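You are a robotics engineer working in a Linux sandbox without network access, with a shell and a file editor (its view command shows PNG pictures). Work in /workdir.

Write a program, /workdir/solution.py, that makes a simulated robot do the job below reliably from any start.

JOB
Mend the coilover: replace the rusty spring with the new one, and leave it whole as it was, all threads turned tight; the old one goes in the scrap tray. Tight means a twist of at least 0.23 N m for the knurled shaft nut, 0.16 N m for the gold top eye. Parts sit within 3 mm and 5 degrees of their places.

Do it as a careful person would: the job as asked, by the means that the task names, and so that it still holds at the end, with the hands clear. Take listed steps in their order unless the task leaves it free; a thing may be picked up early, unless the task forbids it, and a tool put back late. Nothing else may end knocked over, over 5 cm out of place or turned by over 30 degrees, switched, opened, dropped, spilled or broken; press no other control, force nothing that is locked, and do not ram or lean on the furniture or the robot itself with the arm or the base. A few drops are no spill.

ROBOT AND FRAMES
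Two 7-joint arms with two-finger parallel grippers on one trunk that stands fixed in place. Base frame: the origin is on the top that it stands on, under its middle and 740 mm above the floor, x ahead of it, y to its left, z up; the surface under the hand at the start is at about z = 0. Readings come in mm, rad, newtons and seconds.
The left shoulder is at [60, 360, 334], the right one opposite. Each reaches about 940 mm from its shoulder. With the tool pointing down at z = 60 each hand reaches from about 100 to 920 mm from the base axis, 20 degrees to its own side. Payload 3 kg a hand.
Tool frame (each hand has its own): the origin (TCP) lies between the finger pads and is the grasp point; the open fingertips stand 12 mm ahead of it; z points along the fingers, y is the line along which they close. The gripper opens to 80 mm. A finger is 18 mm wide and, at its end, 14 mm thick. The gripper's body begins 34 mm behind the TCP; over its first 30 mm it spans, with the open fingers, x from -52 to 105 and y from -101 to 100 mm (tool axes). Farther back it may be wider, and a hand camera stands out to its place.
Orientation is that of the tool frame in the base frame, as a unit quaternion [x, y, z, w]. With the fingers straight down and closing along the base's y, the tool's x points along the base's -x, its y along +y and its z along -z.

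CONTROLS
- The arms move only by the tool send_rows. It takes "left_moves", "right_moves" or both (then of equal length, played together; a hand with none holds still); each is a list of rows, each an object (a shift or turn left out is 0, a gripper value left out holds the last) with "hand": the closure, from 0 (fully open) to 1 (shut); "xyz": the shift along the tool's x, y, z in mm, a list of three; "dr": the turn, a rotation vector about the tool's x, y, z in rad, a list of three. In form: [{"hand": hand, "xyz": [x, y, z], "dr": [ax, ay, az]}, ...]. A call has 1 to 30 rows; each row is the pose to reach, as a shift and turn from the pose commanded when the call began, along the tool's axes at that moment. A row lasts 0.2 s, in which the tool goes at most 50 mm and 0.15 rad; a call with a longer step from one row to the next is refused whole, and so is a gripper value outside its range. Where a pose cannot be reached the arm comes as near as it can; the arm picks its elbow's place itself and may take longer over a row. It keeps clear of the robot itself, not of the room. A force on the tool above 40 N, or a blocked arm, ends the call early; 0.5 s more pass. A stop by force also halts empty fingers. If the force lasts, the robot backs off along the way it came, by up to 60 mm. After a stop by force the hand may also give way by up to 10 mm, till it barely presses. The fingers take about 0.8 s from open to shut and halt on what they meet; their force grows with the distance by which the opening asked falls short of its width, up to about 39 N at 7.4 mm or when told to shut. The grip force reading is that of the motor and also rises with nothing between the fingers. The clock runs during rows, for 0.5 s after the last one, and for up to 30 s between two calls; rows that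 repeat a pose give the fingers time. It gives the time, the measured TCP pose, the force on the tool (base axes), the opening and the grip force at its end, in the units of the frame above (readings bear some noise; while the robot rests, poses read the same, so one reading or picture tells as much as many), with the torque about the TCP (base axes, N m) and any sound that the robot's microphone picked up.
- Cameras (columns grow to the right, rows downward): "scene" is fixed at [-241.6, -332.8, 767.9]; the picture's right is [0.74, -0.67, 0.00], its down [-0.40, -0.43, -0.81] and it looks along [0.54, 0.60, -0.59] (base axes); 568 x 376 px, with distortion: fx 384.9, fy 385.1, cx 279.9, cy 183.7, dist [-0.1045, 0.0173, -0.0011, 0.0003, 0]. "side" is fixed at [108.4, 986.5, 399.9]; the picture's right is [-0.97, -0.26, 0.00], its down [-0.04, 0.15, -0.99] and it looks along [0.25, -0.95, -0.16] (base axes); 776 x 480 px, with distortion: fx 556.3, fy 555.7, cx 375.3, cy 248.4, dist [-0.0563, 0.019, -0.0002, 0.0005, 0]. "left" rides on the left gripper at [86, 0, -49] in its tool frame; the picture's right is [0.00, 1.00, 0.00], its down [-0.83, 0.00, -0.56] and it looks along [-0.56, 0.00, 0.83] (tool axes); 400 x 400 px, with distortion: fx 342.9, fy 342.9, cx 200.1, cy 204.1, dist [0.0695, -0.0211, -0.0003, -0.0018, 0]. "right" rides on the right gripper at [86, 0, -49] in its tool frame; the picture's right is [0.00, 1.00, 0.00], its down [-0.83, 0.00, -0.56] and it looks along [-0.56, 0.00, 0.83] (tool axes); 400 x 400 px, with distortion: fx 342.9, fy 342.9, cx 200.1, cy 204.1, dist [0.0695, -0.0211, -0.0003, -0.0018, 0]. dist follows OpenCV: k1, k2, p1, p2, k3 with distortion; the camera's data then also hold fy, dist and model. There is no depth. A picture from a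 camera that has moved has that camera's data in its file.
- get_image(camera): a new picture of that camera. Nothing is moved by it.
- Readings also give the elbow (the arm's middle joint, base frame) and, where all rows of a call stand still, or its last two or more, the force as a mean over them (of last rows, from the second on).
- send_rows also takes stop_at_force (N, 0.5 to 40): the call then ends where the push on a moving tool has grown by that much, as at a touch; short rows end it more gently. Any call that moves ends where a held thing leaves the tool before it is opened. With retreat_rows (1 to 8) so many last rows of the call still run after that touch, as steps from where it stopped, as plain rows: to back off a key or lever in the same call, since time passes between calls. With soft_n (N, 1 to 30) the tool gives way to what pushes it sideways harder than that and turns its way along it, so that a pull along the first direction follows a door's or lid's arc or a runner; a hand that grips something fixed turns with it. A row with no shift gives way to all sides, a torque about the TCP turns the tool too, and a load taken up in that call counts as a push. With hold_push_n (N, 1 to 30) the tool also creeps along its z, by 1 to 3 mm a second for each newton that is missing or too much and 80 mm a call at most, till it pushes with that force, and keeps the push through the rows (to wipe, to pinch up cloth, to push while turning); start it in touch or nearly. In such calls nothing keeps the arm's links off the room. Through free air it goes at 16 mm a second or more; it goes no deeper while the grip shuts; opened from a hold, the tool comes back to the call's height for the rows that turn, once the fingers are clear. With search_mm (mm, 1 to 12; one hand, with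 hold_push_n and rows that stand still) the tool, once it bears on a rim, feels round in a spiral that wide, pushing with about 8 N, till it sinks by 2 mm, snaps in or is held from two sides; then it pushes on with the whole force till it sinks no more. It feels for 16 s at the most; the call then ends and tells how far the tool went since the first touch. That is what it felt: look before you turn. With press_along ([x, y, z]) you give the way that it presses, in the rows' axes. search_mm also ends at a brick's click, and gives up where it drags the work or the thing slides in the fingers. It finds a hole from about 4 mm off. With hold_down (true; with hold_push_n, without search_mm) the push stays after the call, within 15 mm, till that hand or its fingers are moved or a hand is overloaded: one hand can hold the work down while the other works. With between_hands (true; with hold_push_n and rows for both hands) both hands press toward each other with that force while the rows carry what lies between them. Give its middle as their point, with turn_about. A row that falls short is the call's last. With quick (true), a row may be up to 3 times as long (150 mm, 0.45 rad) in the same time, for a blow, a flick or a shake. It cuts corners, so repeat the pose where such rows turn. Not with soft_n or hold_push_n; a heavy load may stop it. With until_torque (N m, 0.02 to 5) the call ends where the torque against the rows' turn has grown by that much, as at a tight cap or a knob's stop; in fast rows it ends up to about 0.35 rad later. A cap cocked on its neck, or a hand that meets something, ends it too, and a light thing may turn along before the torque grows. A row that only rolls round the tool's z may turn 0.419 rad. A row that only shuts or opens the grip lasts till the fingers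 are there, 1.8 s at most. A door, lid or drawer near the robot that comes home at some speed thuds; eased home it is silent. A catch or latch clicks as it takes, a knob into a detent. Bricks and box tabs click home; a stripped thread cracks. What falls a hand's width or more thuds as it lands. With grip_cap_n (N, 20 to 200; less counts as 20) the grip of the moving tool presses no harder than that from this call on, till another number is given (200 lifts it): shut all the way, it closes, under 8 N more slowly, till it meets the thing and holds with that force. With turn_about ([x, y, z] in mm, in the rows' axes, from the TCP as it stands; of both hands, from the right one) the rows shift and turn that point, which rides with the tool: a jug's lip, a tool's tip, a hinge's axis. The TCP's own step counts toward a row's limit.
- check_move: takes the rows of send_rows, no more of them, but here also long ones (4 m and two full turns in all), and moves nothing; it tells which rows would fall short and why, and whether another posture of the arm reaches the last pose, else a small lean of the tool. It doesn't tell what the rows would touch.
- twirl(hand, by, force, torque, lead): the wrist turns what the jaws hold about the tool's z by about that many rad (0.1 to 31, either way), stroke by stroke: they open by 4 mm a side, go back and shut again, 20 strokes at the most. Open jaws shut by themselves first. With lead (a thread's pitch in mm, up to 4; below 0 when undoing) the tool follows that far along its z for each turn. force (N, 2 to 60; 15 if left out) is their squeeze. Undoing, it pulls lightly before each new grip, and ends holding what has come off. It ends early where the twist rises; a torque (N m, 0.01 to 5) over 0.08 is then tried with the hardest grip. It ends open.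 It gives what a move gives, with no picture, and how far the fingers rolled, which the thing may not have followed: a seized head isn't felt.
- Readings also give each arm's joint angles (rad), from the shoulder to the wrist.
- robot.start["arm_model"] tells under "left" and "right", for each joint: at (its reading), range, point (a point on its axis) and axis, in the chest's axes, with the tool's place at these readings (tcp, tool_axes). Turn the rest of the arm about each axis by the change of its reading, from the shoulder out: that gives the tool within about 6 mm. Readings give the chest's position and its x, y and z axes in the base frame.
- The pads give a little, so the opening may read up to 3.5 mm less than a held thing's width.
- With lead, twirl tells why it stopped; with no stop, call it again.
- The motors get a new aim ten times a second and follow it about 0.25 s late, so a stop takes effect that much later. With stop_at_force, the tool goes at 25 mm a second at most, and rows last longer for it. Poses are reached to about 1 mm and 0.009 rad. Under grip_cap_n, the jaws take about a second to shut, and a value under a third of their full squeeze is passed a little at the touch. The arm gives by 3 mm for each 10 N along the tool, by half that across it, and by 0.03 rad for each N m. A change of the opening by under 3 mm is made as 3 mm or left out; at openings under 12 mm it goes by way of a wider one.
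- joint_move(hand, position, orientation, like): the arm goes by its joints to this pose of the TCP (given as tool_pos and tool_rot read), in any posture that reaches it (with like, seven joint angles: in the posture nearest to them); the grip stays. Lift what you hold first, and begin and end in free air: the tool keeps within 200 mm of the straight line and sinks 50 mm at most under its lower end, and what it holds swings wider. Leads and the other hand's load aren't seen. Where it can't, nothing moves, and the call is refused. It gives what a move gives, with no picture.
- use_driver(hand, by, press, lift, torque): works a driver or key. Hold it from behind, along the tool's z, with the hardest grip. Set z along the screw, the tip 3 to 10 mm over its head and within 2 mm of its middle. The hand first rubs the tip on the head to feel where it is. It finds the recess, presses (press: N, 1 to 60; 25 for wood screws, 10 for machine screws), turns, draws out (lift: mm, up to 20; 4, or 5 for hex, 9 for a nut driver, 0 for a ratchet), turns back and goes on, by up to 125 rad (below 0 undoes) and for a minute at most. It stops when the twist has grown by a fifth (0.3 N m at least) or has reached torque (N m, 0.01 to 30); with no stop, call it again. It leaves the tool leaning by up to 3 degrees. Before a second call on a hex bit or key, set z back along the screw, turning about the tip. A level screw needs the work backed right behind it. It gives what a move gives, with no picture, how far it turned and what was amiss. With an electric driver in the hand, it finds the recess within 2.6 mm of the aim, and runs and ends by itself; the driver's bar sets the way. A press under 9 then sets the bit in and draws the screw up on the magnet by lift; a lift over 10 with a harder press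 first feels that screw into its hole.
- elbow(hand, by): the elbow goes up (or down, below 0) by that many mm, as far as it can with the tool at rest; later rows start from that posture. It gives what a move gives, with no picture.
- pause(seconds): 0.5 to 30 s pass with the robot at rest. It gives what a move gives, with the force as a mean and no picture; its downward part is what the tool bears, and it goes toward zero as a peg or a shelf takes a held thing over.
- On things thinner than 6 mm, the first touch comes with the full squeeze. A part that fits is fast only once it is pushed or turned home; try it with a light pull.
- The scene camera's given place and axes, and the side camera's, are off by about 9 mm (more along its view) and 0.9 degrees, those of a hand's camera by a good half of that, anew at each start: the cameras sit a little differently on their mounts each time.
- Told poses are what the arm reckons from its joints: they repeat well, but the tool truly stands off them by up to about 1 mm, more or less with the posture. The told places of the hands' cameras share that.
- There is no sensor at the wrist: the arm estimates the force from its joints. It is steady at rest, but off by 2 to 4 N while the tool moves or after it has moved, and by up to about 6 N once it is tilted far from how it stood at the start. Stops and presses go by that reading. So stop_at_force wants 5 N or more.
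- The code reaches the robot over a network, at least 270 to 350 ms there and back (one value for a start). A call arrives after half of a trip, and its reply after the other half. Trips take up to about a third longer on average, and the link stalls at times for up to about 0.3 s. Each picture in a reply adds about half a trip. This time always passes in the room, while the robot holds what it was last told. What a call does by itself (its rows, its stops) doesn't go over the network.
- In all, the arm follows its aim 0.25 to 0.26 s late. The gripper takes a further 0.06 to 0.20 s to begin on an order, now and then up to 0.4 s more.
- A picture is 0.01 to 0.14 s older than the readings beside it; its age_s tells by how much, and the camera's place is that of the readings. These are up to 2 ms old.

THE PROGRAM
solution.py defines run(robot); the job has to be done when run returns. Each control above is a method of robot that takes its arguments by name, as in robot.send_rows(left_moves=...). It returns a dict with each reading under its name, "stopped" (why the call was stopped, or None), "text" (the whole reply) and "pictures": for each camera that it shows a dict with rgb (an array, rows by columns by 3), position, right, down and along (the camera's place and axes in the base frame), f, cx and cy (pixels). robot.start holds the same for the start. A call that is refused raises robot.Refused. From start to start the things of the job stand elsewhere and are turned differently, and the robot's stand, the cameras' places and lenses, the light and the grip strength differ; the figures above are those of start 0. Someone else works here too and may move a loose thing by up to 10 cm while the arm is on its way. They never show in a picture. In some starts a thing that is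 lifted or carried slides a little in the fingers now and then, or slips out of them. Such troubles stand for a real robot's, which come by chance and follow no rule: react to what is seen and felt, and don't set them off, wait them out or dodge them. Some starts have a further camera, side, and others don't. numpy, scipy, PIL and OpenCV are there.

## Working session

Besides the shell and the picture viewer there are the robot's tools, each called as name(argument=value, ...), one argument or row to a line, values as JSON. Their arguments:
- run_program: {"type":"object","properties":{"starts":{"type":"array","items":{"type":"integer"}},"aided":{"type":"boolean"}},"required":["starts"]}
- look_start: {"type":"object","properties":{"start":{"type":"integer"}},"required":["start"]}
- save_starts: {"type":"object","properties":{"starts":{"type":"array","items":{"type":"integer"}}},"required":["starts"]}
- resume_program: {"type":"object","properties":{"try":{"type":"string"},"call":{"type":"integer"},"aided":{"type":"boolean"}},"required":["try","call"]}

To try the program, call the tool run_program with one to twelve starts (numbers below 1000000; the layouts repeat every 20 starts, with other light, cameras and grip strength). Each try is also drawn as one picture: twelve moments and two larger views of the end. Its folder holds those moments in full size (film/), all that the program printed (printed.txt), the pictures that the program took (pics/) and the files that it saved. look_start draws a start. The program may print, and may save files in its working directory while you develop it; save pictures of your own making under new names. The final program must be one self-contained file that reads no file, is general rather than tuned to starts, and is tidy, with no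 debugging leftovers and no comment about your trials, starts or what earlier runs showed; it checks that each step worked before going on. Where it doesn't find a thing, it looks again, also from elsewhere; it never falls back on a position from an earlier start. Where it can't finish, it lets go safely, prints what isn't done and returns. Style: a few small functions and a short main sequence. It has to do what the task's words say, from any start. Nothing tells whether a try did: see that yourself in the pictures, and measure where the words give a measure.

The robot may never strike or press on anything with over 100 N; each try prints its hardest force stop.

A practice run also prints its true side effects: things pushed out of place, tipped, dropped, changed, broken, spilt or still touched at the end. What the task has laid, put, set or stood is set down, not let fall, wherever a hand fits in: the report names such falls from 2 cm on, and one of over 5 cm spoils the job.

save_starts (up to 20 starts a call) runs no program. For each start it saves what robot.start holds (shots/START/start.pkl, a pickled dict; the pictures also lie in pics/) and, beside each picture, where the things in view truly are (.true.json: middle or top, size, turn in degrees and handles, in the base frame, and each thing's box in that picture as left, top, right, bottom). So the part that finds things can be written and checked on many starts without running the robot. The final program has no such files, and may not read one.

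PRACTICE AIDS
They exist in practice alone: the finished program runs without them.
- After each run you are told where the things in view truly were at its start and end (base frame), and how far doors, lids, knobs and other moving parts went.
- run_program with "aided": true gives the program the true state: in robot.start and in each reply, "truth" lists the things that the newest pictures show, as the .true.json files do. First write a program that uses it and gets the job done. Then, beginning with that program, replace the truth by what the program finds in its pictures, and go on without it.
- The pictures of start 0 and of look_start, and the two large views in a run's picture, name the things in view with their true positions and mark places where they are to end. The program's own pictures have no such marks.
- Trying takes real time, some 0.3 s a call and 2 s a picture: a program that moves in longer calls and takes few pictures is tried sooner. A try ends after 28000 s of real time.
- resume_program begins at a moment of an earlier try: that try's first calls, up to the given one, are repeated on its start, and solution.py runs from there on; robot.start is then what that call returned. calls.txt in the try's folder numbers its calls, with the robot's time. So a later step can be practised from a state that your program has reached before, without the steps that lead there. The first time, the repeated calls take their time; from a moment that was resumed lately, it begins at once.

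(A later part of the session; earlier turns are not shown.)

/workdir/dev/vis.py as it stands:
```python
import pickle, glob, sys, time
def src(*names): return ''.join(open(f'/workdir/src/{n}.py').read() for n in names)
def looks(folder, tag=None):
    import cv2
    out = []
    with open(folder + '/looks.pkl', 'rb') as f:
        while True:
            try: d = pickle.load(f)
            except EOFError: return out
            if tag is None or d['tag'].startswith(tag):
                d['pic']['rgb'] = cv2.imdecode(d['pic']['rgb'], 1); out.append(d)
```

```bash
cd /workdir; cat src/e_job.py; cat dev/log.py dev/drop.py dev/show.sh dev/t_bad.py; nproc
```

```text
class Thread:
    """The right hand's work on the nut or the eye, in half turns about the damper's axis."""

    def __init__(self, arm, bench, part):
        self.arm, self.bench, self.part = arm, bench, part

    def feel_axis(self):
        """Jaws that shut on a fixed part draw the hand to its middle, which corrects the axis as seen."""
        across = self.arm.rot[:, 1] * (1 - UP)
        self.bench.axis = self.bench.axis + 0.6 * across * (across @ (self.arm.pos - self.bench.axis))

    def regrip(self, yaw, undone):
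        """Takes a new hold on the part, which is undone by that many rad."""
        arm, part = self.arm, self.part
        arm.open(opening_for(part) - 8)
        arm.roll(np.radians((heading_of(arm.rot[:, 0]) - 90) % 360 + 90 - yaw))
        lift = part.pitch * np.clip(undone / (2 * np.pi), 0, part.turns)
        arm.move(self.bench.damper_spot(part) + (part.height / 2 + part.hold + lift) * UP, frame(yaw))
        arm.close()

    def lifts(self):
        """Pulls lightly on what is held: whether it comes along."""
        before = self.arm.pos[2]
        self.arm.send([dict(xyz=[0, 0, -5])])
        if self.arm.pos[2] > before + 2.8:
            return True
        self.arm.send([dict(xyz=[0, 0, 5])])
        return False

    def undo(self):
        self.feel_axis()
        self.arm.roll(-np.pi / 2, self.part.pitch)
        for stroke in range(2 * self.part.turns + 10):
            if self.lifts():
                return
            self.regrip(180, (stroke + 0.5) * np.pi)
            self.feel_axis()
            self.arm.roll(-np.pi, self.part.pitch)
        raise GiveUp(f'the {self.part.name} does not come off')

    def start(self):
        self.arm.roll(np.pi / 2, self.part.pitch)
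        if self.lifts():
            raise Retry('the thread did not catch')

    def run_down(self):
        """Turns the started part to just short of its seat."""
        undone = (self.part.turns - 0.25) * 2 * np.pi
        while undone > 0.41:
            self.regrip(360, undone)
            angle = min(np.pi, undone - 0.4)
            if self.arm.roll(angle, self.part.pitch, until_torque=0.7):
                raise Retry('the thread binds before its end')
            undone -= angle

    def tighten(self):
        """Turns on in small steps, until the part stands and pries the jaws open with twist to spare."""
        arm, widths, twists = self.arm, [], []
        for _ in range(36):
            arm.roll(0.07)
            widths.append(arm.width)
            twists.append(arm.read('moment')[2])
            pried = widths[-1] - min(widths)
            if pried > self.part.pry and np.ptp(twists) > self.part.twist + 0.15:
                return
            if pried > 4:
                break
        raise Retry('it does not come tight')


class Job:
    """The steps of the repair."""

    def __init__(self, robot):
        self.right, self.left = Arm(robot, 'right'), Arm(robot, 'left')
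        self.arm, self.bench = self.right, None
        self.tight, self.seen, self.setbacks = set(), set(), 0

    def use(self, arm):
        """Sends the other arm out of the way."""
        (self.left if arm is self.right else self.right).rest()
        self.arm = arm

    def overviews(self):
        """Sets of pictures of the whole table from high above, each from other places."""
        for x in (280, 220, 340):
            self.use(self.right)
            views = []
            for y in (-230, 0, 230):
                self.right.reach(np.array([x, y, 480.]), frame(180, 22))
                views.append(self.right.view())
            yield views

    def sight(self, *searches):
        """The poses of things that stand on the table, from the first overview that shows them all."""
        for views in self.overviews():
            fits = [fit_fixture(views, *search) for search in searches]
            if min(map(score_of, fits)) > FAIR_FIT:
                return [fit.pose for fit in fits]
        raise GiveUp('the things of the job are not all in sight')

    def survey(self):
        """Finds damper, tray, leaflet and new spring, and plans where to work."""
        plate, = self.sight(PLATE)
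        axis = self.calibrate(plate.middle)
        tray, leaflet, spring = self.sight(TRAY, LEAFLET, SPARE)
        self.bench = Bench(self.right, self.left, axis, tray, leaflet)
        self.bench.poses[NEW] = spring
        self.bench.plan_tower()

    def calibrate(self, axis):
        """Looks at the perch from all round: that gives the error of the camera's mount, and the damper's axis."""
        def misses(guess):
            for view in views:
                view.mount(guess[:6])
            errors = [view.local(np.r_[guess[6:], height]) - point for view, point in zip(views, seen)]
            across_sight = [error - 0.95 * point * (error @ point) / (point @ point) for error, point in zip(errors, seen)]
            return np.r_[np.ravel(across_sight), guess[:3] / 15, guess[3:6] / 0.03]

        arm, views, shape, height = self.right, [], shape_of(PERCH), PERCH.level + PERCH.height / 2
        for yaw, x, y, z in ((180, 0, 45, 340), (180, 0, 0, 270), (360, 0, 0, 270), (360, 0, -45, 340),
                             (270, -25, -35, 285), (270, -25, 35, 285), (270, 20, 0, 270), (270, 0, 0, 270)):
            arm.reach(axis + z * UP - frame(yaw) @ [x, y, 0], frame(yaw))
            views.append(arm.view())
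        for span in ((24, 24, 9), (3, 3, 3)):
            starts = [best_of([view], shape, lattice(axis + height * UP, span, 3), np.eye(3), 2) for view in views]
            seen = [view.local(refine([view], shape, start.pose, (1.5, 1.5, 2), (0, 0, 0)).pose.middle)
                    for view, start in zip(views, starts)]
            best = least_squares(misses, np.r_[np.zeros(6), axis[:2]], loss='soft_l1', f_scale=0.4).x
            residue, axis = np.median(abs(misses(best))), np.r_[best[6:], 0]
        if residue > 1:
            raise GiveUp('the top of the coilover cannot be made out')
        arm.camera_error = best[:6]
        return axis

    def look(self, part, guess, goal):
        """Takes two close pictures of where the part is guessed to be, after a setback from elsewhere."""
        ways = list(islice(self.bench.viewpoints(part, guess, goal), 1 + 5 * self.setbacks))
        if not ways:
            return None
        arm, places, rot = ways[-1]
        self.use(arm)
        views = []
        for pos in places:
            arm.reach(pos, rot)
            views.append(arm.view())
        fit = locate(views, part, guess, self.bench)
        return fit.pose if fit.score > GOOD_FIT else None

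    def guesses(self, part):
        """Where the part was last known to be, and then wherever something like it shows on the table."""
        yield self.bench.poses[part]
        self.seen.clear()
        for views in self.overviews():
            for fit in distinct(resting_fits(views, part, self.bench, lattice(TABLE, TABLE_SPAN, 6)), 3, 45):
                yield fit.pose

    def find(self, part, goal):
        for guess in self.guesses(part):
            for _ in range(3):
                pose = self.look(part, guess, goal)
                if not pose:
                    break
                if np.linalg.norm(pose.middle - guess.middle) < 15:
                    self.bench.poses[part] = pose
                    return pose
                guess = pose
        raise GiveUp(f'the {part.name} cannot be found')

    def arrived(self, part, pose, goal):
        bench = self.bench
        if goal == 'damper':
            miss = pose.middle - set_down(part, bench.damper_spot(part), pose.rot).middle
            return upright(pose) and np.linalg.norm(miss) < 3 and (not part.pitch or part in self.tight)
        if goal == 'tower':
            return bench.on_tower(part, pose)
        if goal == 'table':
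            return level(pose) and bench.is_free(part, pose.middle, bench.posts(part), -8)
        if bench.in_tray(pose):
            bench.tray, = self.sight(TRAY)
        return bench.in_tray(pose)

    def bring(self, part, goal):
        """Gets the part to the 'damper', the 'tower', the 'tray' or the 'table', and sees it there."""
        below = TOWER.get(part, [None])[0]
        for _ in range(20):
            try:
                pose = self.find(part, goal)
                if self.arrived(part, pose, goal):
                    self.setbacks = 0
                    return self.seen.add(part)
                if below and below not in self.seen and goal != 'tray' and apart(pose.middle, self.bench.tower) > 40:
                    self.bring(below, 'tower')
                else:
                    self.carry(part, pose, self.bench.plan(part, pose, goal))
            except Retry as trouble:
                print(f'{part.name}: {trouble}')
                self.seen.clear()
                self.setbacks += 1
                self.let_go()
        raise GiveUp(f'the {part.name} did not get to the {goal}')

    def carry(self, part, pose, carry):
        """Takes the part and sets it down; if that cannot be done, it goes back to where it was."""
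        bench, arm = self.bench, carry.arm
        if bench.on_damper(pose) and part not in TOWER:
            pose = Pose(np.r_[bench.axis[:2], pose.middle[2]], pose.rot)
        elif bench.on_damper(pose) and part is COUPLER and bench.side_axis is bench.axis:
            bench.side_axis = pose.middle
        self.use(arm)
        self.pick(part, pose, carry.rot)
        pos, end = put_point(part, pose, carry)
        threading = part.pitch and bench.on_damper(end)
        try:
            self.put(part, end, pos, carry.put_rot)
            if threading:
                Thread(arm, bench, part).start()
        except Retry:
            if arm.holding:
                self.put(part, pose, grasp_point(part, pose, carry.rot), carry.rot)
            elif apart(arm.pos, end.middle) < apart(arm.pos, pose.middle):
                bench.poses[part] = end
            raise
        bench.poses[part] = set_down(part, carry.spot, levelled(part, end.rot, 60))
        if threading:
            Thread(arm, bench, part).run_down()
            Thread(arm, bench, part).tighten()
            self.tight.add(part)
        arm.open(opening_for(part))

    def pick(self, part, pose, rot):
        """Grips the part and lifts it clear, off its thread and the shaft if it is on the damper."""
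        arm, grasp = self.arm, grasp_point(part, pose, rot)
        arm.open(opening_for(part))
        arm.reach(grasp, rot, 70)
        if not arm.lower(grasp[2] + 2, 0.5):
            raise Retry('something is in the way of the fingers')
        arm.close()
        if abs(arm.width + 1 - width_of(part, pose, rot)) > 4.5:
            raise Retry('the fingers did not get it squarely')
        self.tight.discard(part)
        if self.bench.on_damper(pose):
            if part.pitch:
                Thread(arm, self.bench, part).undo()
            arm.move(np.r_[arm.pos[:2], grasp[2] + SHAFT_TOP + 16 + part.height / 2 - pose.middle[2]], step=6)

    def put(self, part, end, pos, rot):
        """Brings the held part down on its place, over the shaft if that is on the damper."""
        arm, mounting = self.arm, self.bench.on_damper(end)
        hang = pos[2] - end.middle[2] + extent(part, end.rot, -UP)
        height = max(TRAVEL_HEIGHT, SHAFT_TOP + 20 + hang)
        arm.rise(height)
        arm.reach(pos, rot, SHAFT_TOP + 12 + hang - pos[2] if mounting else 30, height)
        if not arm.holding:
            raise Retry('it slipped out of the fingers')
        seated = max(pos[2] + mounting * part.pitch * part.turns, lowest(rot, CORNERS) + 1)
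        if (not arm.lower(seated, 2.5) or part is NUT) and mounting and part.bore:
            arm.send([{}] * 3, hold_push_n=8, search_mm=5, press_along=list(arm.rot.T @ -UP))
            arm.lower(seated, 2.5)
        if arm.pos[2] > seated + 7:
            raise Retry('it does not go down to its place')

    def let_go(self):
        self.arm.open()
        self.arm.send([dict(xyz=list(self.arm.rot.T @ (rise * UP))) for rise in (15, 30, 45, 60)])


def run(robot):
    job = Job(robot)
    try:
        job.survey()
        for part in (EYE, NUT, PERCH, WASHER, SEAT):
            job.bring(part, 'table')
        for part in (MAIN, COUPLER, RUSTY):
            job.bring(part, 'tower')
        job.bring(RUSTY, 'tray')
        for part in (NEW, COUPLER, MAIN, SEAT, WASHER, PERCH, NUT, EYE):
            job.bring(part, 'damper')
        print('The coilover is mended.')
    except GiveUp as reason:
        print(f'Not done: {reason}.')
    job.let_go()

import json, os, sys, pickle, time, traceback
np.set_printoptions(precision=1, suppress=True, linewidth=200)
_out = sys.stdout; sys.stdout = open('log.txt', 'w', buffering=1)
TRUTH = {}; TAG = ['survey']; JOB = []
def dump(d):
    with open('looks.pkl', 'ab') as f: pickle.dump(d, f)
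def _view(arm):
    r = arm.robot.get_image(camera=arm.side)
    T = {t['name']: t for t in r.get('truth', [])}; TRUTH.update(T)
    pic = dict(r['pictures'][arm.side]); pic['rgb'] = cv2.imencode('.png', pic['rgb'])[1]
    b = JOB[0].bench if JOB else None
    st = b and dict(axis=b.axis, side_axis=b.side_axis, tray=tuple(b.tray), leaflet=tuple(b.leaflet), tower=b.tower, poses={p.name: tuple(q) for p, q in b.poses.items()})
    dump(dict(tag=TAG[0], guess=TAG[1:], pic=pic, truth=T, pos=arm.pos, rot=arm.rot, side=arm.side, err=arm.camera_error, clock=arm.reply['clock'], bench=st))
    return View(r['pictures'][arm.side], arm.camera_error)
Arm.view = _view
def desc(rot): return '%d/%d' % (round(np.degrees(np.arctan2(-rot[0, 1], rot[1, 1])) + 180) % 360, round(np.degrees(np.arctan2(rot[2, 0], -rot[2, 2]))))
def short(part): return part.name.split()[-1] if 'spring' != part.name.split()[-1] else part.name.split()[-2]
def _st(a): return 't%d %s%s %s w%.1f F%s' % (a.reply['clock'], a.side[0], desc(a.rot), a.pos, a.width, a.read('wrist_force'))
def _tru(arm, part): return [(t['centre'], t['yaw'], t['tilt']) for t in arm.reply.get('truth', []) if t['name'] == part.name]
def _wrap(cls, name, show):
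    f = getattr(cls, name)
    def g(self, *a, **k):
        try: r = f(self, *a, **k)
        except GiveUp as e:
            show(self, a, 'RAISED %s' % e); raise
        show(self, a, r); return r
    setattr(cls, name, g)
_init = Job.__init__
def init(self, robot): _init(self, robot); JOB.append(self)
Job.__init__ = init
_look = Job.look
def look(self, part, guess, goal):
    TRUTH.pop(part.name, None); TAG[:] = ['look ' + part.name, tuple(guess)]
    try: return _look(self, part, guess, goal)
    finally: TAG[:] = ['search ' + part.name]
Job.look = look
_locate = locate
def locate(views, part, guess, bench):
    fit = _locate(views, part, guess, bench); t = TRUTH.get(part.name); p = fit.pose
    tilt = tilt_of(p.rot[:, 2]); err = p.middle - t['centre'] if t else None
    tt = t and (t['tilt'] if part in ONE_WAY_UP else min(t['tilt'], 180 - t['tilt']))
    bad = fit.score > GOOD_FIT and (not t or abs(err).max() > 3 or abs(tilt - tt) > 8) or t and fit.score <= GOOD_FIT
    print('look', short(part), 't%d' % JOB[0].arm.reply['clock'], JOB[0].arm.side[0] + desc(JOB[0].arm.rot), '%.2f' % fit.score, p.middle, 'tilt %d' % tilt, 'err', err, t and 'tt %d' % t['tilt'],
          'dh %d' % ((heading_of(p.rot[:, 0]) - t['yaw'] + 90) % 180 - 90) if t and part is EYE else '', 'BAD' if bad else '')
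    return fit
_wrap(Bench, 'plan', lambda b, a, r: print('  plan', short(a[0]), a[2], r if isinstance(r, str) else f'{r.arm.side[0]}{desc(r.rot)} > {r.spot} {desc(r.put_rot)}'))
for _n in ('pick', 'put'):
    _wrap(Job, _n, lambda j, a, r, n=_n: print('  ', n, r or '', _st(j.arm), _tru(j.arm, a[0])))
for _n in ('undo', 'start', 'run_down', 'tighten'):
    _wrap(Thread, _n, lambda j, a, r, n=_n: print('  ', n, r or '', _st(j.arm), 'M', round(j.arm.read('moment')[2], 2), _tru(j.arm, j.part), 'axis', j.bench.axis[:2]))
_send = Arm.send
def send(self, rows, **o):
    try: return _send(self, rows, **o)
    finally:
        st = self.reply['stopped']; snd = [l[:90] for l in self.reply['text'].split('\n') if 'sound' in l or 'heard' in l]
        if snd or (st and 'as much as was asked' not in st): print('      STOP t%d' % self.reply['clock'], self.pos, (st or '')[:110], snd)
Arm.send = send
_fail = Arm.fail
def fail(self, pos, rot): print('      FAIL', pos, desc(rot), 'at', _st(self), self.read('joint angles'), str(sys.exc_info()[1])[:200]); _fail(self, pos, rot)
Arm.fail = fail
_roll = Arm.roll
def roll(self, angle, *a, **k):
    r = _roll(self, angle, *a, **k)
    if angle == 0.07: print('%s:%.1f:%.2f' % (desc(self.rot)[:-2], self.width, self.read('moment')[2]), end=' ')
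    return r
Arm.roll = roll
_survey = Job.survey
def survey(self):
    _survey(self); b = self.bench; g = lambda n, k='centre': np.array(TRUTH.get(n, {}).get(k, [0, 0])[:2])
    print('survey t%d' % self.arm.reply['clock'], b.axis[:2], 'err', b.axis[:2] - g('gold top eye'), 'tray', b.tray.middle[:2] - g('scrap tray'), 'new', b.poses[NEW].middle[:2] - g('new spring'), 'leaf', place(b.leaflet, [96, 0, 0])[:2] - g('leaflet'), 'tower', b.tower[:2], desc(b.tower_side), 'cam', self.right.camera_error[:3], np.degrees(self.right.camera_error[3:]))
Job.survey = survey
_run = run
def run(robot):
    try: _run(robot)
    except Exception:
        traceback.print_exc(file=sys.stdout); print('CRASH', traceback.format_exc()[-200:], file=_out)
    L = open('log.txt').read(); print('cpu %d' % time.process_time(), 'slips', L.count('left the tool'), 'BAD', L.count('BAD'), 'FAIL', L.count('FAIL'), L.strip().split('\n')[-1][:100], file=_out)

_rng = []; DROPS = []
_put0 = Job.put
def put_drop(self, part, end, pos, rot):
    arm = self.arm
    if not _rng: _rng.append(np.random.default_rng(int(abs(self.right.camera_error[0]) * 1e6)))
    r = _rng[0]
    if r.random() < P_DROP.get(short(part), P_DROP['*']) and DROPS.count(part) < 2:
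        DROPS.append(part)
        if r.random() < 0.4: arm.move(arm.pos + r.uniform(15, 90) * UP)
        else:
            arm.rise(295); k = r.uniform(0.1, 0.9); arm.move(np.r_[(1 - k) * arm.pos[:2] + k * pos[:2], arm.pos[2]])
        if part.height < 20 and r.random() < 0.6 and arm.pos[2] > 250: arm.move(arm.pos + 30 * UP, arm.rot @ Rotation.from_rotvec([0, r.choice([-1, 1]) * 0.5, 0]).as_matrix())
        print('      INJECT', short(part), arm.pos); arm.robot.send_rows(**{arm.side + '_moves': [dict(hand=max(0, 1 - (arm.width + 14) / 80))]}); arm.close()
        raise Retry('it slipped out of the fingers')
    return _put0(self, part, end, pos, rot)
Job.put = put_drop
P_DROP = {'*': 0.3}
#!/bin/bash
# show.sh RUN FIRST_PATTERN_COUNT LINES : condensed log from the n-th INJECT
awk -v n=$2 '/INJECT|left the tool/{c++} c>=n' /workdir/runs/$1/log.txt | grep -v "^[a-z ]*: \|^   pick  \|^   put  \|sank and" | sed 's/ F\[[^]]*\]//; s/\.0,/,/g; s/\.0\]/]/g; s/  */ /g' | cut -c1-${4:-135} | head -$3
from t_plan import *
np.set_printoptions(precision=1)
def rebuild(l, i):
    B, R, L = bench(i); s = l['bench']
    B.axis, B.side_axis, B.tower, B.tray, B.leaflet = s['axis'], s['side_axis'], s['tower'], Pose(*s['tray']), Pose(*s['leaflet'])
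    B.poses = {PARTS[n]: Pose(*q) for n, q in s['poses'].items()}
    return B
def cases(run):
    Ls = looks(run, 'look'); i = int(run.split('start')[1]) % 20; k = 0
    while k + 1 < len(Ls):
        a, b = Ls[k:k + 2]
        if a['tag'] != b['tag'] or not np.allclose(a['guess'][0][0], b['guess'][0][0]): k += 1; continue
        k += 2; B = rebuild(a, i); part = PARTS[a['tag'][5:]]; g = Pose(*a['guess'][0])
        if np.allclose(g.middle, B.poses[part].middle): g = B.poses[part]
        yield b['clock'], part, [View(l['pic'], l['err']) for l in (a, b)], g, B, a['truth'].get(part.name) or b['truth'].get(part.name), a
if __name__ == '__main__':
    ims = []
    for clock, part, W, g, B, t, a in cases(sys.argv[1]):
        if any(abs(clock - float(x)) < 1.5 for x in sys.argv[2:]):
            f = locate(W, part, g, B); sh = shape_of(part)
            tf = t and refine(W, sh, Pose(np.array(t['centre'], float), attitude(t['yaw']) if t['tilt'] < 5 else f.pose.rot), (1, 1, 0), (0, 0, 3))
            print(int(clock), part.name, 'guess', g.middle, round(tilt_of(g.rot[:, 2])), 'fit %.2f' % f.score, f.pose.middle, round(tilt_of(f.pose.rot[:, 2])), 'true', t and (t['centre'], t['yaw'], t['tilt'], round(tf.score, 2)))
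            ims += [draw(v, [(sh, f.pose)], 1.5 + k * .5, 150) for k, v in enumerate(W)]
    sheet(ims, 4)
2
```

```bash
cd /workdir; grep -n "INJECT\|left the tool" runs/036_start202/log.txt | cut -c1-120; tail -70 runs/036_start202/log.txt | grep -v "^   pick  \|sank and" | sed 's/ F\[[^]]*\]//; s/  */ /g' | cut -c1-150 | head -50
```

```text
37:      INJECT coupler [ 445.2 -110.9  295.8]
50:      INJECT rusty [ 497.1 -162.   294.2]
58:      INJECT rusty [300.3  87.9 119.3]
85:      INJECT coupler [ 519.9 -184.3  155.4]
100:      INJECT seat [282.4 -25.5 294.9]
171:      INJECT seat [159.5 -44.7  97.9]
 pick RAISED something is in the way of the fingers t1251 r315/20 [360.7 44.8 28.1] w76.2 [([360.0, 45.0, 11.0], 2.0, 169)]
white spring seat: something is in the way of the fingers
look seat t1263 r270/20 0.85 [359.9 45.7 6. ] tilt 180 err [-0.1 0.7 -5. ] tt 169 BAD
 plan seat damper r240/20 > [160 -40 0] 15/20
 pick RAISED something is in the way of the fingers t1278 r240/20 [359.3 46.5 27.5] w76.2 [([360.0, 45.0, 11.0], 2.0, 169)]
white spring seat: something is in the way of the fingers
look seat t1289 r285/20 0.84 [358.9 46. 6. ] tilt 180 err [-1.1 1. -5. ] tt 169 BAD
 plan seat damper r240/20 > [160 -40 0] 15/20
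 pick RAISED something is in the way of the fingers t1304 r240/20 [358.8 45.9 27.7] w76.2 [([360.0, 45.0, 11.0], 2.0, 169)]
white spring seat: something is in the way of the fingers
look seat t1315 r225/20 0.88 [360.8 44.6 6. ] tilt 180 err [ 0.8 -0.4 -5. ] tt 169 BAD
 plan seat damper r315/20 > [160 -40 0] 15/20
 pick RAISED something is in the way of the fingers t1332 r315/20 [361.7 45.1 28.2] w76.2 [([360.0, 45.0, 11.0], 2.0, 169)]
white spring seat: something is in the way of the fingers
look seat t1344 r210/20 0.85 [360.6 44.9 6. ] tilt 179 err [ 0.6 -0.1 -5. ] tt 169 BAD
 plan seat damper r315/20 > [160 -40 0] 15/20
 pick RAISED something is in the way of the fingers t1361 r315/20 [361.9 45.7 28.4] w76.2 [([360.0, 45.0, 11.0], 2.0, 169)]
white spring seat: something is in the way of the fingers
look seat t1372 r270/35 0.90 [360.5 44.9 6. ] tilt 180 err [ 0.5 -0.1 -5. ] tt 169 BAD
 plan seat damper r315/20 > [160 -40 0] 15/20
 pick RAISED something is in the way of the fingers t1388 r315/20 [360.7 46.3 27.8] w75.8 [([360.0, 45.0, 11.0], 2.0, 169)]
white spring seat: something is in the way of the fingers
look seat t1399 r285/35 0.91 [359.5 45.4 6. ] tilt 180 err [-0.5 0.4 -5. ] tt 169 BAD
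 plan seat damper r315/20 > [160 -40 0] 15/20
 pick RAISED something is in the way of the fingers t1414 r315/20 [359.8 45.6 27.6] w75.8 [([360.0, 45.0, 11.0], 2.0, 169)]
white spring seat: something is in the way of the fingers
look seat t1426 r225/35 0.90 [360.6 44. 6. ] tilt 179 err [ 0.6 -1. -5. ] tt 169 BAD
 plan seat damper r315/20 > [160 -40 0] 15/20
 pick RAISED something is in the way of the fingers t1443 r315/20 [360.7 44.7 28. ] w76.2 [([360.0, 45.0, 11.0], 2.0, 169)]
white spring seat: something is in the way of the fingers
look seat t1454 r330/35 0.88 [359.3 45.5 6. ] tilt 179 err [-0.7 0.5 -5. ] tt 169 BAD
 plan seat damper r240/20 > [160 -40 0] 15/20
 pick RAISED something is in the way of the fingers t1470 r240/20 [358.8 45.4 27.3] w75.8 [([360.0, 45.0, 11.0], 2.0, 169)]
white spring seat: something is in the way of the fingers
look seat t1482 r345/35 0.84 [358.9 45.2 6. ] tilt 180 err [-1.1 0.2 -5. ] tt 169 BAD
 plan seat damper r315/20 > [160 -40 0] 15/20
 pick RAISED something is in the way of the fingers t1497 r315/20 [360.8 45.2 28.2] w75.8 [([360.0, 45.0, 11.0], 2.0, 169)]
white spring seat: something is in the way of the fingers
look seat t1514 l255/35 0.96 [357.4 41.6 18.6] tilt 169 err [-2.6 -3.4 7.6] tt 169 BAD
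 plan seat damper r269/50 > [200 120 0] 270/40
 pick RAISED the fingers did not get it squarely t1537 r268/50 [359.2 42.9 30.9] w32.0 [([359.0, 45.0, 11.0], 2.0, 169)]
white spring seat: the fingers did not get it squarely
look seat t1555 l225/20 0.86 [353.2 41.4 18.6] tilt 169 err [-5.8 -3.6 7.6] tt 169 BAD
 plan seat damper r272/50 > [200 120 0] 270/40
 pick RAISED the fingers did not get it squarely t1577 r272/50 [353.4 43.9 31. ] w32.0 [([353.0, 46.0, 11.0], 3.0, 169)]
white spring seat: the fingers did not get it squarely
look seat t1593 l255/35 0.89 [350.4 43. 18.6] tilt 169 err [-2.6 -3. 7.6] tt 169 BAD
 plan seat damper r268/50 > [200 120 0] 270/40
 pick RAISED the fingers did not get it squarely t1615 r268/50 [350.3 45.8 30.6] w0.0 [([360.0, 94.0, 6.0], -72.0, 180)]
white spring seat: the fingers did not get it squarely
```

```bash
cd /workdir; grep -n "INJECT\|left the tool" runs/036_start211/log.txt | cut -c1-120; tail -90 runs/036_start211/log.txt | grep -v "^   pick  \|sank and" | sed 's/ F\[[^]]*\]//; s/  */ /g' | cut -c1-150 | head -40
```

```text
12:      INJECT nut [299.8  58.8 326. ]
40:      INJECT coupler [368.8 116.  334.5]
58:      INJECT rusty [223.3 121.5 147.2]
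112:      INJECT nut [237.   56.   52.9]
179:      STOP t1623 [229.5  58.9 164.9] stopped in row 5 (right hand): the held thing left the tool; the commanded pose
 put t1514 r270/0 [368.1 122.4 212.8] w28.9 [([368.0, 121.0, 205.0], -91.0, 180)]
 start RAISED the thread did not catch t1517 r180/0 [368.7 120.7 215.9] w28.9 M 0.0 [([367.0, 121.0, 208.0], 179.0, 180)] axis [368.4 119.8]
 put t1527 r285/0 [231.8 59.3 13.3] w28.9 [([232.0, 58.0, 5.0], -75.0, 180)]
knurled shaft nut: the thread did not catch
look nut t1539 r330/0 0.73 [231.5 59.9 5. ] tilt 0 err None None BAD
 plan nut damper r285/0 > [368.4 119.8 192. ] 270/0
 put t1580 r270/0 [369.1 122.1 205.6] w28.9 [([369.0, 120.0, 197.0], -90.0, 180)]
 start RAISED the thread did not catch t1583 r180/0 [369.9 120.3 208.7] w28.9 M 0.03 [([368.0, 121.0, 200.0], 180.0, 179)] axis [368.4 119.8]
 put t1593 r285/0 [231. 60.4 13.5] w28.9 [([231.0, 59.0, 5.0], -75.0, 180)]
knurled shaft nut: the thread did not catch
look nut t1605 r345/0 0.74 [229.9 59.7 5. ] tilt 0 err None None BAD
 plan nut damper r255/0 > [368.4 119.8 192. ] 270/0
 STOP t1623 [229.5 58.9 164.9] stopped in row 5 (right hand): the held thing left the tool; the commanded pose is now the measured one []
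 put RAISED it slipped out of the fingers t1623 r255/0 [229.5 58.9 164.9] w0.0 [([215.0, 58.0, 6.0], -60.0, 177)]
knurled shaft nut: it slipped out of the fingers
look nut t1635 r165/0 0.66 [215.8 58.9 5. ] tilt 0 err None None BAD
 plan nut damper r270/0 > [368.4 119.8 192. ] 270/0
 put t1665 r270/0 [368.7 120.5 212.3] w28.9 [([368.0, 120.0, 204.0], -54.0, 180)]
 start RAISED the thread did not catch t1668 r180/0 [367.8 120.8 217.3] w28.9 M -0.03 [([367.0, 121.0, 209.0], -144.0, 180)] axis [368.4 119.8]
 put t1678 r270/0 [215.5 59.5 13.3] w28.9 [([215.0, 59.0, 5.0], -54.0, 180)]
knurled shaft nut: the thread did not catch
look nut t1691 r165/0 0.65 [216. 59.8 5. ] tilt 0 err None None BAD
 plan nut damper r270/0 > [368.4 119.8 192. ] 270/0
 put t1719 r270/0 [368.3 120.2 212.2] w28.7 [([368.0, 119.0, 201.0], -54.0, 180)]
 start RAISED the thread did not catch t1722 r181/0 [367.8 120.1 217. ] w28.7 M -0.04 [([366.0, 120.0, 206.0], -143.0, 179)] axis [368.4 119.8]
 put t1733 r270/0 [216.1 60. 16.1] w28.7 [([216.0, 59.0, 5.0], -54.0, 180)]
knurled shaft nut: the thread did not catch
look nut t1746 r150/0 0.66 [216.3 59.5 5. ] tilt 0 err [0.3 0.5 0. ] tt 180 
 plan nut damper r270/0 > [368.4 119.8 192. ] 270/0
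 put t1778 r270/0 [368.1 121.1 212.2] w28.9 [([368.0, 120.0, 204.0], -54.0, 180)]
 start RAISED the thread did not catch t1781 r180/0 [368.3 120.8 216.7] w28.9 M 0.08 [([367.0, 121.0, 208.0], -144.0, 180)] axis [368.4 119.8]
 put t1791 r270/0 [217.4 58.7 12.7] w28.9 [([217.0, 58.0, 5.0], -54.0, 180)]
knurled shaft nut: the thread did not catch
look nut t1806 r45/0 0.68 [215.9 58.5 5. ] tilt 0 err None None BAD
 plan nut damper r270/0 > [368.4 119.8 192. ] 270/0
 put t1838 r270/0 [368.1 120.9 212.6] w28.9 [([368.0, 120.0, 205.0], -54.0, 180)]
 start RAISED the thread did not catch t1841 r180/0 [368.1 120.9 217.5] w28.9 M 0.02 [([367.0, 121.0, 210.0], -144.0, 180)] axis [368.4 119.8]
 put t1851 r270/0 [215.7 58.8 16.3] w28.7 [([216.0, 58.0, 5.0], -54.0, 180)]
knurled shaft nut: the thread did not catch
look nut t1866 r90/0 0.75 [215.4 57.6 5. ] tilt 0 err None None BAD
```

```bash
cd /workdir; grep -n "INJECT\|left the tool" runs/036_start208/log.txt | cut -c1-120; grep -n "seat" runs/036_start208/log.txt | sed 's/ F\[[^]]*\]//; s/  */ /g' | cut -c1-150 | head -30; grep -n "rusty" runs/036_start208/log.txt | sed 's/ F\[[^]]*\]//; s/  */ /g' | cut -c1-150 | tail -8;  tail -12 runs/036_start208/log.txt | sed 's/ F\[[^]]*\]//; s/  */ /g' | cut -c1-150
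```

```text
17:      INJECT perch [319.  120.2 302.9]
32:      INJECT seat [318.2 119.4 341.6]
40:      INJECT main [317.1 115.  370.9]
60:      INJECT rusty [465.  -91.2 295.6]
83:      INJECT main [216.2 116.2 294.5]
110:      INJECT seat [198.8 -45.6  84.8]
162:      INJECT nut [242.8  57.  325. ]
168:      INJECT nut [254.7  27.1  95.8]
256:      INJECT eye [257.6 170.  295. ]
305:      INJECT eye [219.5 217.3  97.5]
29:look seat t489 r270/0 0.68 [317.5 118.5 166. ] tilt 0 err [-0.5 -1.5 0. ] tt 0 
30: plan seat table r270/0 > [200 -40 0] 255/0
32: INJECT seat [318.2 119.4 341.6]
33:white spring seat: it slipped out of the fingers
34:look seat t519 r270/0 0.37 [386.5 177.7 27.4] tilt 80 err [ 45.5 -159.3 21.4] tt 180 BAD
35:look seat t526 r255/0 0.23 [414.5 160.7 6. ] tilt 180 err [ 73.5 -176.3 0. ] tt 180 BAD
36:look seat t549 r240/0 0.82 [340.6 335.8 6. ] tilt 180 err [-0.4 -1.2 0. ] tt 180 
96:look seat t1059 r270/0 0.83 [340.4 335.5 6. ] tilt 180 err [-0.6 -1.5 0. ] tt 180 
97: plan seat damper r0/20 > [260 300 0] 225/20
102:white spring seat: the right arm did not get there
103:look seat t1103 r240/0 0.82 [340.9 335.4 6. ] tilt 180 err [-0.1 -1.6 0. ] tt 180 
104: plan seat damper r0/20 > [200 -40 0] 270/20
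107:look seat t1145 r225/20 0.97 [199.7 -45.4 6. ] tilt 180 err None None BAD
108: plan seat damper r270/0 > [318.1 119.7 160. ] 270/0
110: INJECT seat [198.8 -45.6 84.8]
111:white spring seat: it slipped out of the fingers
112:look seat t1178 r195/20 0.97 [199.6 -46.5 6. ] tilt 180 err [-0.4 -1.5 0. ] tt 180 
113: plan seat damper r270/0 > [318.1 119.7 160. ] 270/0
117:look seat t1217 r270/0 0.71 [317.3 118.6 166. ] tilt 0 err [-0.7 -1.4 -4. ] tt 180 BAD
53: plan rusty tower r90/72 > [180.5 121.9 88. ] 90/72
56:look rusty t698 r90/72 0.48 [179.8 122.3 101. ] tilt 0 err [-1.2 -0.7 0. ] tt 0 
57:look rusty t710 r270/0 0.56 [180.1 121.2 101. ] tilt 0 err [-0.9 -1.8 0. ] tt 0 
58: plan rusty tray r270/0 > [ 512.3 -129.2 4. ] 210/0
60: INJECT rusty [465. -91.2 295.6]
61:rusty spring: it slipped out of the fingers
62:look rusty t740 r225/0 0.76 [ 537.3 -172.9 27. ] tilt 28 err [-0.7 -1.9 -1. ] tt 30 
63:look rusty t749 r195/0 0.68 [ 537.4 -172.9 27. ] tilt 28 err [-0.6 -1.9 -1. ] tt 30 
 plan eye damper l30/60 > [320 -40 0] 165/47
 STOP t3955 [303.7 100.5 205.8] stopped in row 6 (left hand): the force on the tool passed its limit at 48 N (the readings are from after the []
 FAIL [304.5 100.7 183.2] 30/60 at t3955 l31/61 [303.7 100.5 205.8] w52.2 [ 1. -0.1 0.2 2.7 -1.1 1.2 -0.6] None
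 pick RAISED the left arm did not get there t3955 l31/61 [303.7 100.5 205.8] w52.2 [([102.0, 234.0, 14.0], 172.0, 81)]
gold top eye: the left arm did not get there
look eye t3979 r240/20 0.56 [308.2 99.7 107.4] tilt 11 err [ 206.2 -134.3 93.4] tt 81 dh -10 BAD
 plan eye damper l62/60 > [320 -40 0] 165/49
 pick RAISED something is in the way of the fingers t3998 l62/60 [307.9 98.2 153. ] w52.2 [([102.0, 234.0, 14.0], 172.0, 81)]
gold top eye: something is in the way of the fingers
look eye t4024 r210/20 0.55 [303.1 99.9 103.6] tilt 9 err [ 201.1 -134.1 89.6] tt 81 dh -50 BAD
 plan eye damper RAISED there is no way to take the gold top eye from where it lies
Not done: there is no way to take the gold top eye from where it lies.
```

```bash
cd /workdir; sed -n 100,125p runs/036_start202/log.txt | sed 's/ F\[[^]]*\]//; s/  */ /g' | cut -c1-150; echo ...;  sed -n 160,180p runs/036_start202/log.txt | sed 's/ F\[[^]]*\]//; s/  */ /g' | cut -c1-150; cat dev/t_plan.py dev/tv.py
```

```text
 INJECT seat [282.4 -25.5 294.9]
white spring seat: it slipped out of the fingers
look seat t1156 r270/0 0.10 [418.3 27.4 28.4] tilt 85 err [ 58.3 -17.6 17.4] tt 169 BAD
look seat t1179 r285/35 0.82 [359. 44.6 6. ] tilt 180 err [-1. -0.4 -5. ] tt 169 BAD
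 plan seat damper r315/20 > [160 -40 0] 15/20
 pick RAISED something is in the way of the fingers t1195 r315/20 [359.1 44.1 28.1] w76.2 [([360.0, 45.0, 11.0], 2.0, 169)]
white spring seat: something is in the way of the fingers
look seat t1208 r225/35 0.89 [360.2 43.6 6. ] tilt 180 err [ 0.2 -1.4 -5. ] tt 169 BAD
 plan seat damper r315/20 > [160 -40 0] 15/20
 pick RAISED something is in the way of the fingers t1225 r315/20 [361.3 43.9 28.7] w76.2 [([360.0, 45.0, 11.0], 2.0, 169)]
white spring seat: something is in the way of the fingers
look seat t1236 r330/35 0.81 [359.5 45.1 6. ] tilt 180 err [-0.5 0.1 -5. ] tt 169 BAD
 plan seat damper r315/20 > [160 -40 0] 15/20
 pick RAISED something is in the way of the fingers t1251 r315/20 [360.7 44.8 28.1] w76.2 [([360.0, 45.0, 11.0], 2.0, 169)]
white spring seat: something is in the way of the fingers
look seat t1263 r270/20 0.85 [359.9 45.7 6. ] tilt 180 err [-0.1 0.7 -5. ] tt 169 BAD
 plan seat damper r240/20 > [160 -40 0] 15/20
 pick RAISED something is in the way of the fingers t1278 r240/20 [359.3 46.5 27.5] w76.2 [([360.0, 45.0, 11.0], 2.0, 169)]
white spring seat: something is in the way of the fingers
look seat t1289 r285/20 0.84 [358.9 46. 6. ] tilt 180 err [-1.1 1. -5. ] tt 169 BAD
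 plan seat damper r240/20 > [160 -40 0] 15/20
 pick RAISED something is in the way of the fingers t1304 r240/20 [358.8 45.9 27.7] w76.2 [([360.0, 45.0, 11.0], 2.0, 169)]
white spring seat: something is in the way of the fingers
look seat t1315 r225/20 0.88 [360.8 44.6 6. ] tilt 180 err [ 0.8 -0.4 -5. ] tt 169 BAD
 plan seat damper r315/20 > [160 -40 0] 15/20
 pick RAISED something is in the way of the fingers t1332 r315/20 [361.7 45.1 28.2] w76.2 [([360.0, 45.0, 11.0], 2.0, 169)]
...
 plan seat damper r268/50 > [200 120 0] 270/40
 pick RAISED the fingers did not get it squarely t1615 r268/50 [350.3 45.8 30.6] w0.0 [([360.0, 94.0, 6.0], -72.0, 180)]
white spring seat: the fingers did not get it squarely
look seat t1633 l255/35 0.90 [356.6 91.6 6. ] tilt 0 err [-3.4 -2.4 0. ] tt 180 BAD
look seat t1650 r240/20 0.93 [359.6 93.7 6. ] tilt 180 err [-0.4 -0.3 0. ] tt 180 
 plan seat damper r270/20 > [160 -40 0] 15/20
 pick t1665 r269/20 [359.6 94.1 17.8] w51.0 [([359.0, 92.0, 6.0], -76.0, 180)]
 put t1677 r15/20 [159.5 -40.7 17.6] w51.0 [([162.0, -40.0, 6.0], 29.0, 180)]
look seat t1695 l225/20 0.82 [159.3 -44.3 6. ] tilt 180 err [-4.7 -3.3 0. ] tt 180 BAD
 plan seat damper r315/0 > [368.1 -30.1 160. ] 270/0
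 pick t1716 r315/0 [160. -44.3 17.9] w51.3 [([161.0, -45.0, 6.0], 28.0, 180)]
 INJECT seat [159.5 -44.7 97.9]
white spring seat: it slipped out of the fingers
look seat t1738 l165/20 0.78 [153.2 -45.1 6. ] tilt 180 err [-5.8 0.9 0. ] tt 180 BAD
 plan seat damper r270/0 > [368.1 -30.1 160. ] 270/0
 pick t1759 r270/0 [152.6 -43.2 18.2] w52.7 [([152.0, -46.0, 6.0], 31.0, 180)]
 STOP t1786 [367.8 -27.8 181.9] stopped in row 3 (right hand): it sank and bears again, or is held from two sides; the commanded pose is now t []
 put t1788 r269/1 [367.8 -27.4 181.9] w52.7 [([368.0, -30.0, 170.0], 31.0, 180)]
look seat t1793 r270/0 0.69 [366.9 -32.8 170. ] tilt 0 err [-1.1 -2.8 0. ] tt 180 BAD
 plan seat damper r270/0 > [160 -20 0] 195/0
 pick t1808 r270/0 [367.8 -30.1 241.7] w52.7 [([368.0, -30.0, 229.0], 31.0, 180)]
from tv import *
np.set_printoptions(precision=0)
class Rb: pass
def bench(i):
    T = layout(i); r = Rb(); r.start = pickle.load(open(f'/workdir/shots/{i}/start.pkl', 'rb'))
    ax = np.r_[T['gold top eye']['centre'][:2], 0]
    lf = T.get('leaflet', dict(centre=[ax[0] + 270, ax[1] + 100], yaw=-90)); h = attitude(lf['yaw'] + 90)
    R, L = Arm(r, 'right'), Arm(r, 'left'); b = Bench(R, L, ax, Pose(np.r_[T['scrap']['top'][:2], 0], attitude(T['scrap']['yaw'])), Pose(np.r_[lf['centre'][:2], 0] - 96 * h[:, 0], h))
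    b.poses[NEW] = Pose(np.r_[T['new spring']['centre'][:2], 13], np.eye(3))
    return b, R, L
def desc(rot): return '%d/%d' % (round(np.degrees(np.arctan2(-rot[0, 1], rot[1, 1])) + 180) % 360, round(np.degrees(np.arctan2(rot[2, 0], -rot[2, 2]))))
def sim(b, R, L, p, goal):
    out = ''
    for k in range(6):
        pose = b.poses[p]
        if k and {'table': level(pose), 'tower': p in TOWER and b.on_tower(p, pose), 'tray': b.in_tray(pose), 'damper': b.on_damper(pose) and upright(pose)}[goal]: return out
        c = b.plan(p, pose, goal); pos, end = put_point(p, pose, c)
        b.poses[p] = set_down(p, c.spot, levelled(p, end.rot, 60)); out += f' {c.arm.side[0]}{desc(c.rot)}>{desc(c.put_rot)}'
    return out + ' LOOP'
STEPS = [(p, 'table') for p in (EYE, NUT, PERCH, WASHER, SEAT)] + [(p, 'tower') for p in (MAIN, COUPLER, RUSTY)] + [(RUSTY, 'tray')] + [(p, 'damper') for p in (NEW, COUPLER, MAIN, SEAT, WASHER, PERCH, NUT, EYE)]
if __name__ == '__main__':
  for i in range(20):
    t = time.time(); b, R, L = bench(i)
    try:
        b.plan_tower(); out = [sim(b, R, L, p, g) for p, g in STEPS]
        print(i, b.axis[:2], 'tower', b.tower[:2], desc(b.tower_side), ''.join(o.split('>')[1] + ' ' for o in out[:5]), '|', out[8], '|', out[9], '|', out[-1], '%.1fs' % (time.time() - t))
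    except GiveUp as e: print(i, e)
from vis import *
import json, warnings
warnings.simplefilter('ignore')
exec(src('a_parts', 'b_view', 'c_arm', 'd_bench', 'e_job'))
np.set_printoptions(precision=1, suppress=True, linewidth=220)
PARTS = {p.name: p for p in (EYE, NUT, PERCH, WASHER, SEAT, MAIN, COUPLER, RUSTY, NEW)}
def layout(i):
    T = {}
    for f in glob.glob(f'/workdir/shots/{i}/pics/*.true.json'):
        for t in json.load(open(f))['things']: T.setdefault(t['name'], t)
    return T
def draw(v, items, k=1.0, half=None):
    im = np.clip(v.picture['rgb'][..., ::-1] * (115 / np.median(v.picture['rgb'])), 0, 255).astype(np.uint8)
    im = cv2.resize(im, None, fx=k, fy=k, interpolation=cv2.INTER_CUBIC)
    for sh, pose in items:
        e = turned(sh.edges, pose.rot, pose.middle); s = v.origin - e[:, 0]
        for q in v.project(e[np.maximum((s * e[:, 2]).sum(1), (s * e[:, 3]).sum(1)) > 0, 0]): cv2.circle(im, tuple(int(round(((c + .5) * k - .5) * 8)) for c in q), 6, (0, 255, 0), -1, cv2.LINE_AA, 3)
    if half:
        c = np.clip(v.project(items[0][1].middle) * k, half, 400 * k - half).astype(int); im = im[c[1] - half:c[1] + half, c[0] - half:c[0] + half].copy()
    return im
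def sheet(ims, cols):
    while len(ims) % cols: ims.append(np.zeros_like(ims[0]))
    cv2.imwrite('/workdir/m.png', np.vstack([np.hstack(ims[k:k + cols]) for k in range(0, len(ims), cols)]))
def calib(V, ax, fixed=False):
    sh = shape_of(PERCH); axis = ax
    def misses(g):
        for v in V: v.mount(g[:6])
        off = [(np.r_[g[6:], (PERCH.level + 6)] - v.origin) @ v.axes - q for v, q in zip(V, seen)]
        return np.r_[np.ravel([d - 0.95 * q * (d @ q) / (q @ q) for d, q in zip(off, seen)]), g[:3] / 15, g[3:6] / 0.03, (g[6:] - ax[:2]) * (3 if fixed else 0)]
    for span in ((24, 24, 9), (3, 3, 3)):
        M = lattice(axis + (PERCH.level + 6) * UP, span, 3)
        seen = [(refine([v], sh, best_of([v], sh, M, np.eye(3), 2).pose, (1.5, 1.5, 2), (0, 0, 0))[1].middle - v.origin) @ v.axes for v in V]
        r = least_squares(misses, np.r_[np.zeros(6), axis[:2]], loss='soft_l1', f_scale=0.4); axis = np.r_[r.x[6:], 0]
    return r.x, misses(r.x)[:3 * len(V)]
FINE = 0.8
```

```bash
cd /workdir; for d in runs/024_* runs/027_* runs/034_* runs/036_*; do echo -n "$(basename $d):$(grep -c 'left the tool' $d/log.txt)/$(grep -c 'left the tool' $d/calls.txt)/$(wc -l < $d/calls.txt) "; done; echo; grep -h "left the tool" runs/024_*/log.txt | cut -c1-100 | head -30; tail -3 runs/034_start207/calls.txt | cut -c1-200; ls runs/034_start207
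```

```text
024_start200:0/0/709 024_start201:0/0/713 024_start202:0/0/707 024_start203:0/0/763 024_start204:2/0/766 024_start205:4/0/1410 024_start206:5/0/1465 024_start207:3/0/1246 024_start208:0/0/784 024_start209:3/0/315 024_start210:0/0/1892 024_start211:6/0/1646 027_start200:0/0/703 027_start201:0/0/905 027_start203:0/0/733 034_start204:0/0/718 034_start205:0/0/716 034_start207:1/0/789 034_start209:0/0/714 034_start210:0/0/731 034_start216:0/0/727 036_start202:0/0/926 036_start206:0/0/536 036_start208:0/0/2183 036_start211:1/0/1096 036_start213:0/0/234 036_start214:1/0/565 
      STOP t926 [299.5 -59.5  61.1] stopped in row 1 (right hand): the held thing left the tool; the
      STOP t954 [299.7 -59.7  53.9] stopped in row 2 (right hand): the held thing left the tool; the
      STOP t658 [329.5 254.8 218.2] stopped in row 6 (right hand): the held thing left the tool; the
      STOP t1010 [368.5 117.9 197.1] stopped in row 11 (right hand): the held thing left the tool; t
      STOP t2171 [369.4 119.3 236.3] stopped in row 10 (right hand): the held thing left the tool; t
      STOP t2408 [260.6 197.6 185.1] stopped in row 4 (right hand): the held thing left the tool; th
      STOP t450 [317.6 168.7 202.1] stopped in row 4 (right hand): the held thing left the tool; the
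      STOP t1290 [318.3 165.7 168.7] stopped in row 6 (right hand): the held thing left the tool; th
      STOP t1442 [318.  165.  174.6] stopped in row 7 (right hand): the held thing left the tool; th
      STOP t1918 [317.6 169.  236.8] stopped in row 10 (right hand): the held thing left the tool; t
      STOP t2518 [359.   20.6  66.7] stopped in row 2 (right hand): the held thing left the tool; th
      STOP t725 [227.8 213.8 275.7] stopped in row 1 (right hand): the held thing left the tool; the
      STOP t755 [219.9 216.  242.2] stopped in row 3 (right hand): the held thing left the tool; the
      STOP t878 [220.4 214.3 110.7] stopped in row 2 (right hand): the held thing left the tool; the
      STOP t161 [219.5 160.1 275. ] stopped in row 13 (right hand): the held thing left the tool; th
      STOP t449 [318.   69.4 204.7] stopped in row 5 (right hand): the held thing left the tool; the
      STOP t516 [440.5  76.7 145.2] stopped in row 5 (right hand): the held thing left the tool; the
      STOP t477 [368.4 115.6 189. ] stopped in row 6 (right hand): the held thing left the tool; the
      STOP t590 [368.2 115.6  99.3] stopped in row 4 (right hand): the held thing left the tool; the
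      STOP t619 [230.2 115.7 275.3] stopped in row 5 (right hand): the held thing left the tool; the
      STOP t907 [218.8 119.7 173.5] stopped in row 2 (right hand): the held thing left the tool; the
      STOP t927 [218.5 122.5 175.2] stopped in row 2 (right hand): the held thing left the tool; the
      STOP t2978 [280.8 220.5 245.1] stopped in row 6 (right hand): the held thing left the tool; th
787 1501.5 s get_image
788 1504.0 s send_rows
789 1505.7 s send_rows
calls.txt
film
film.png
log.txt
looks.pkl
pics
printed.txt
solution.py
```

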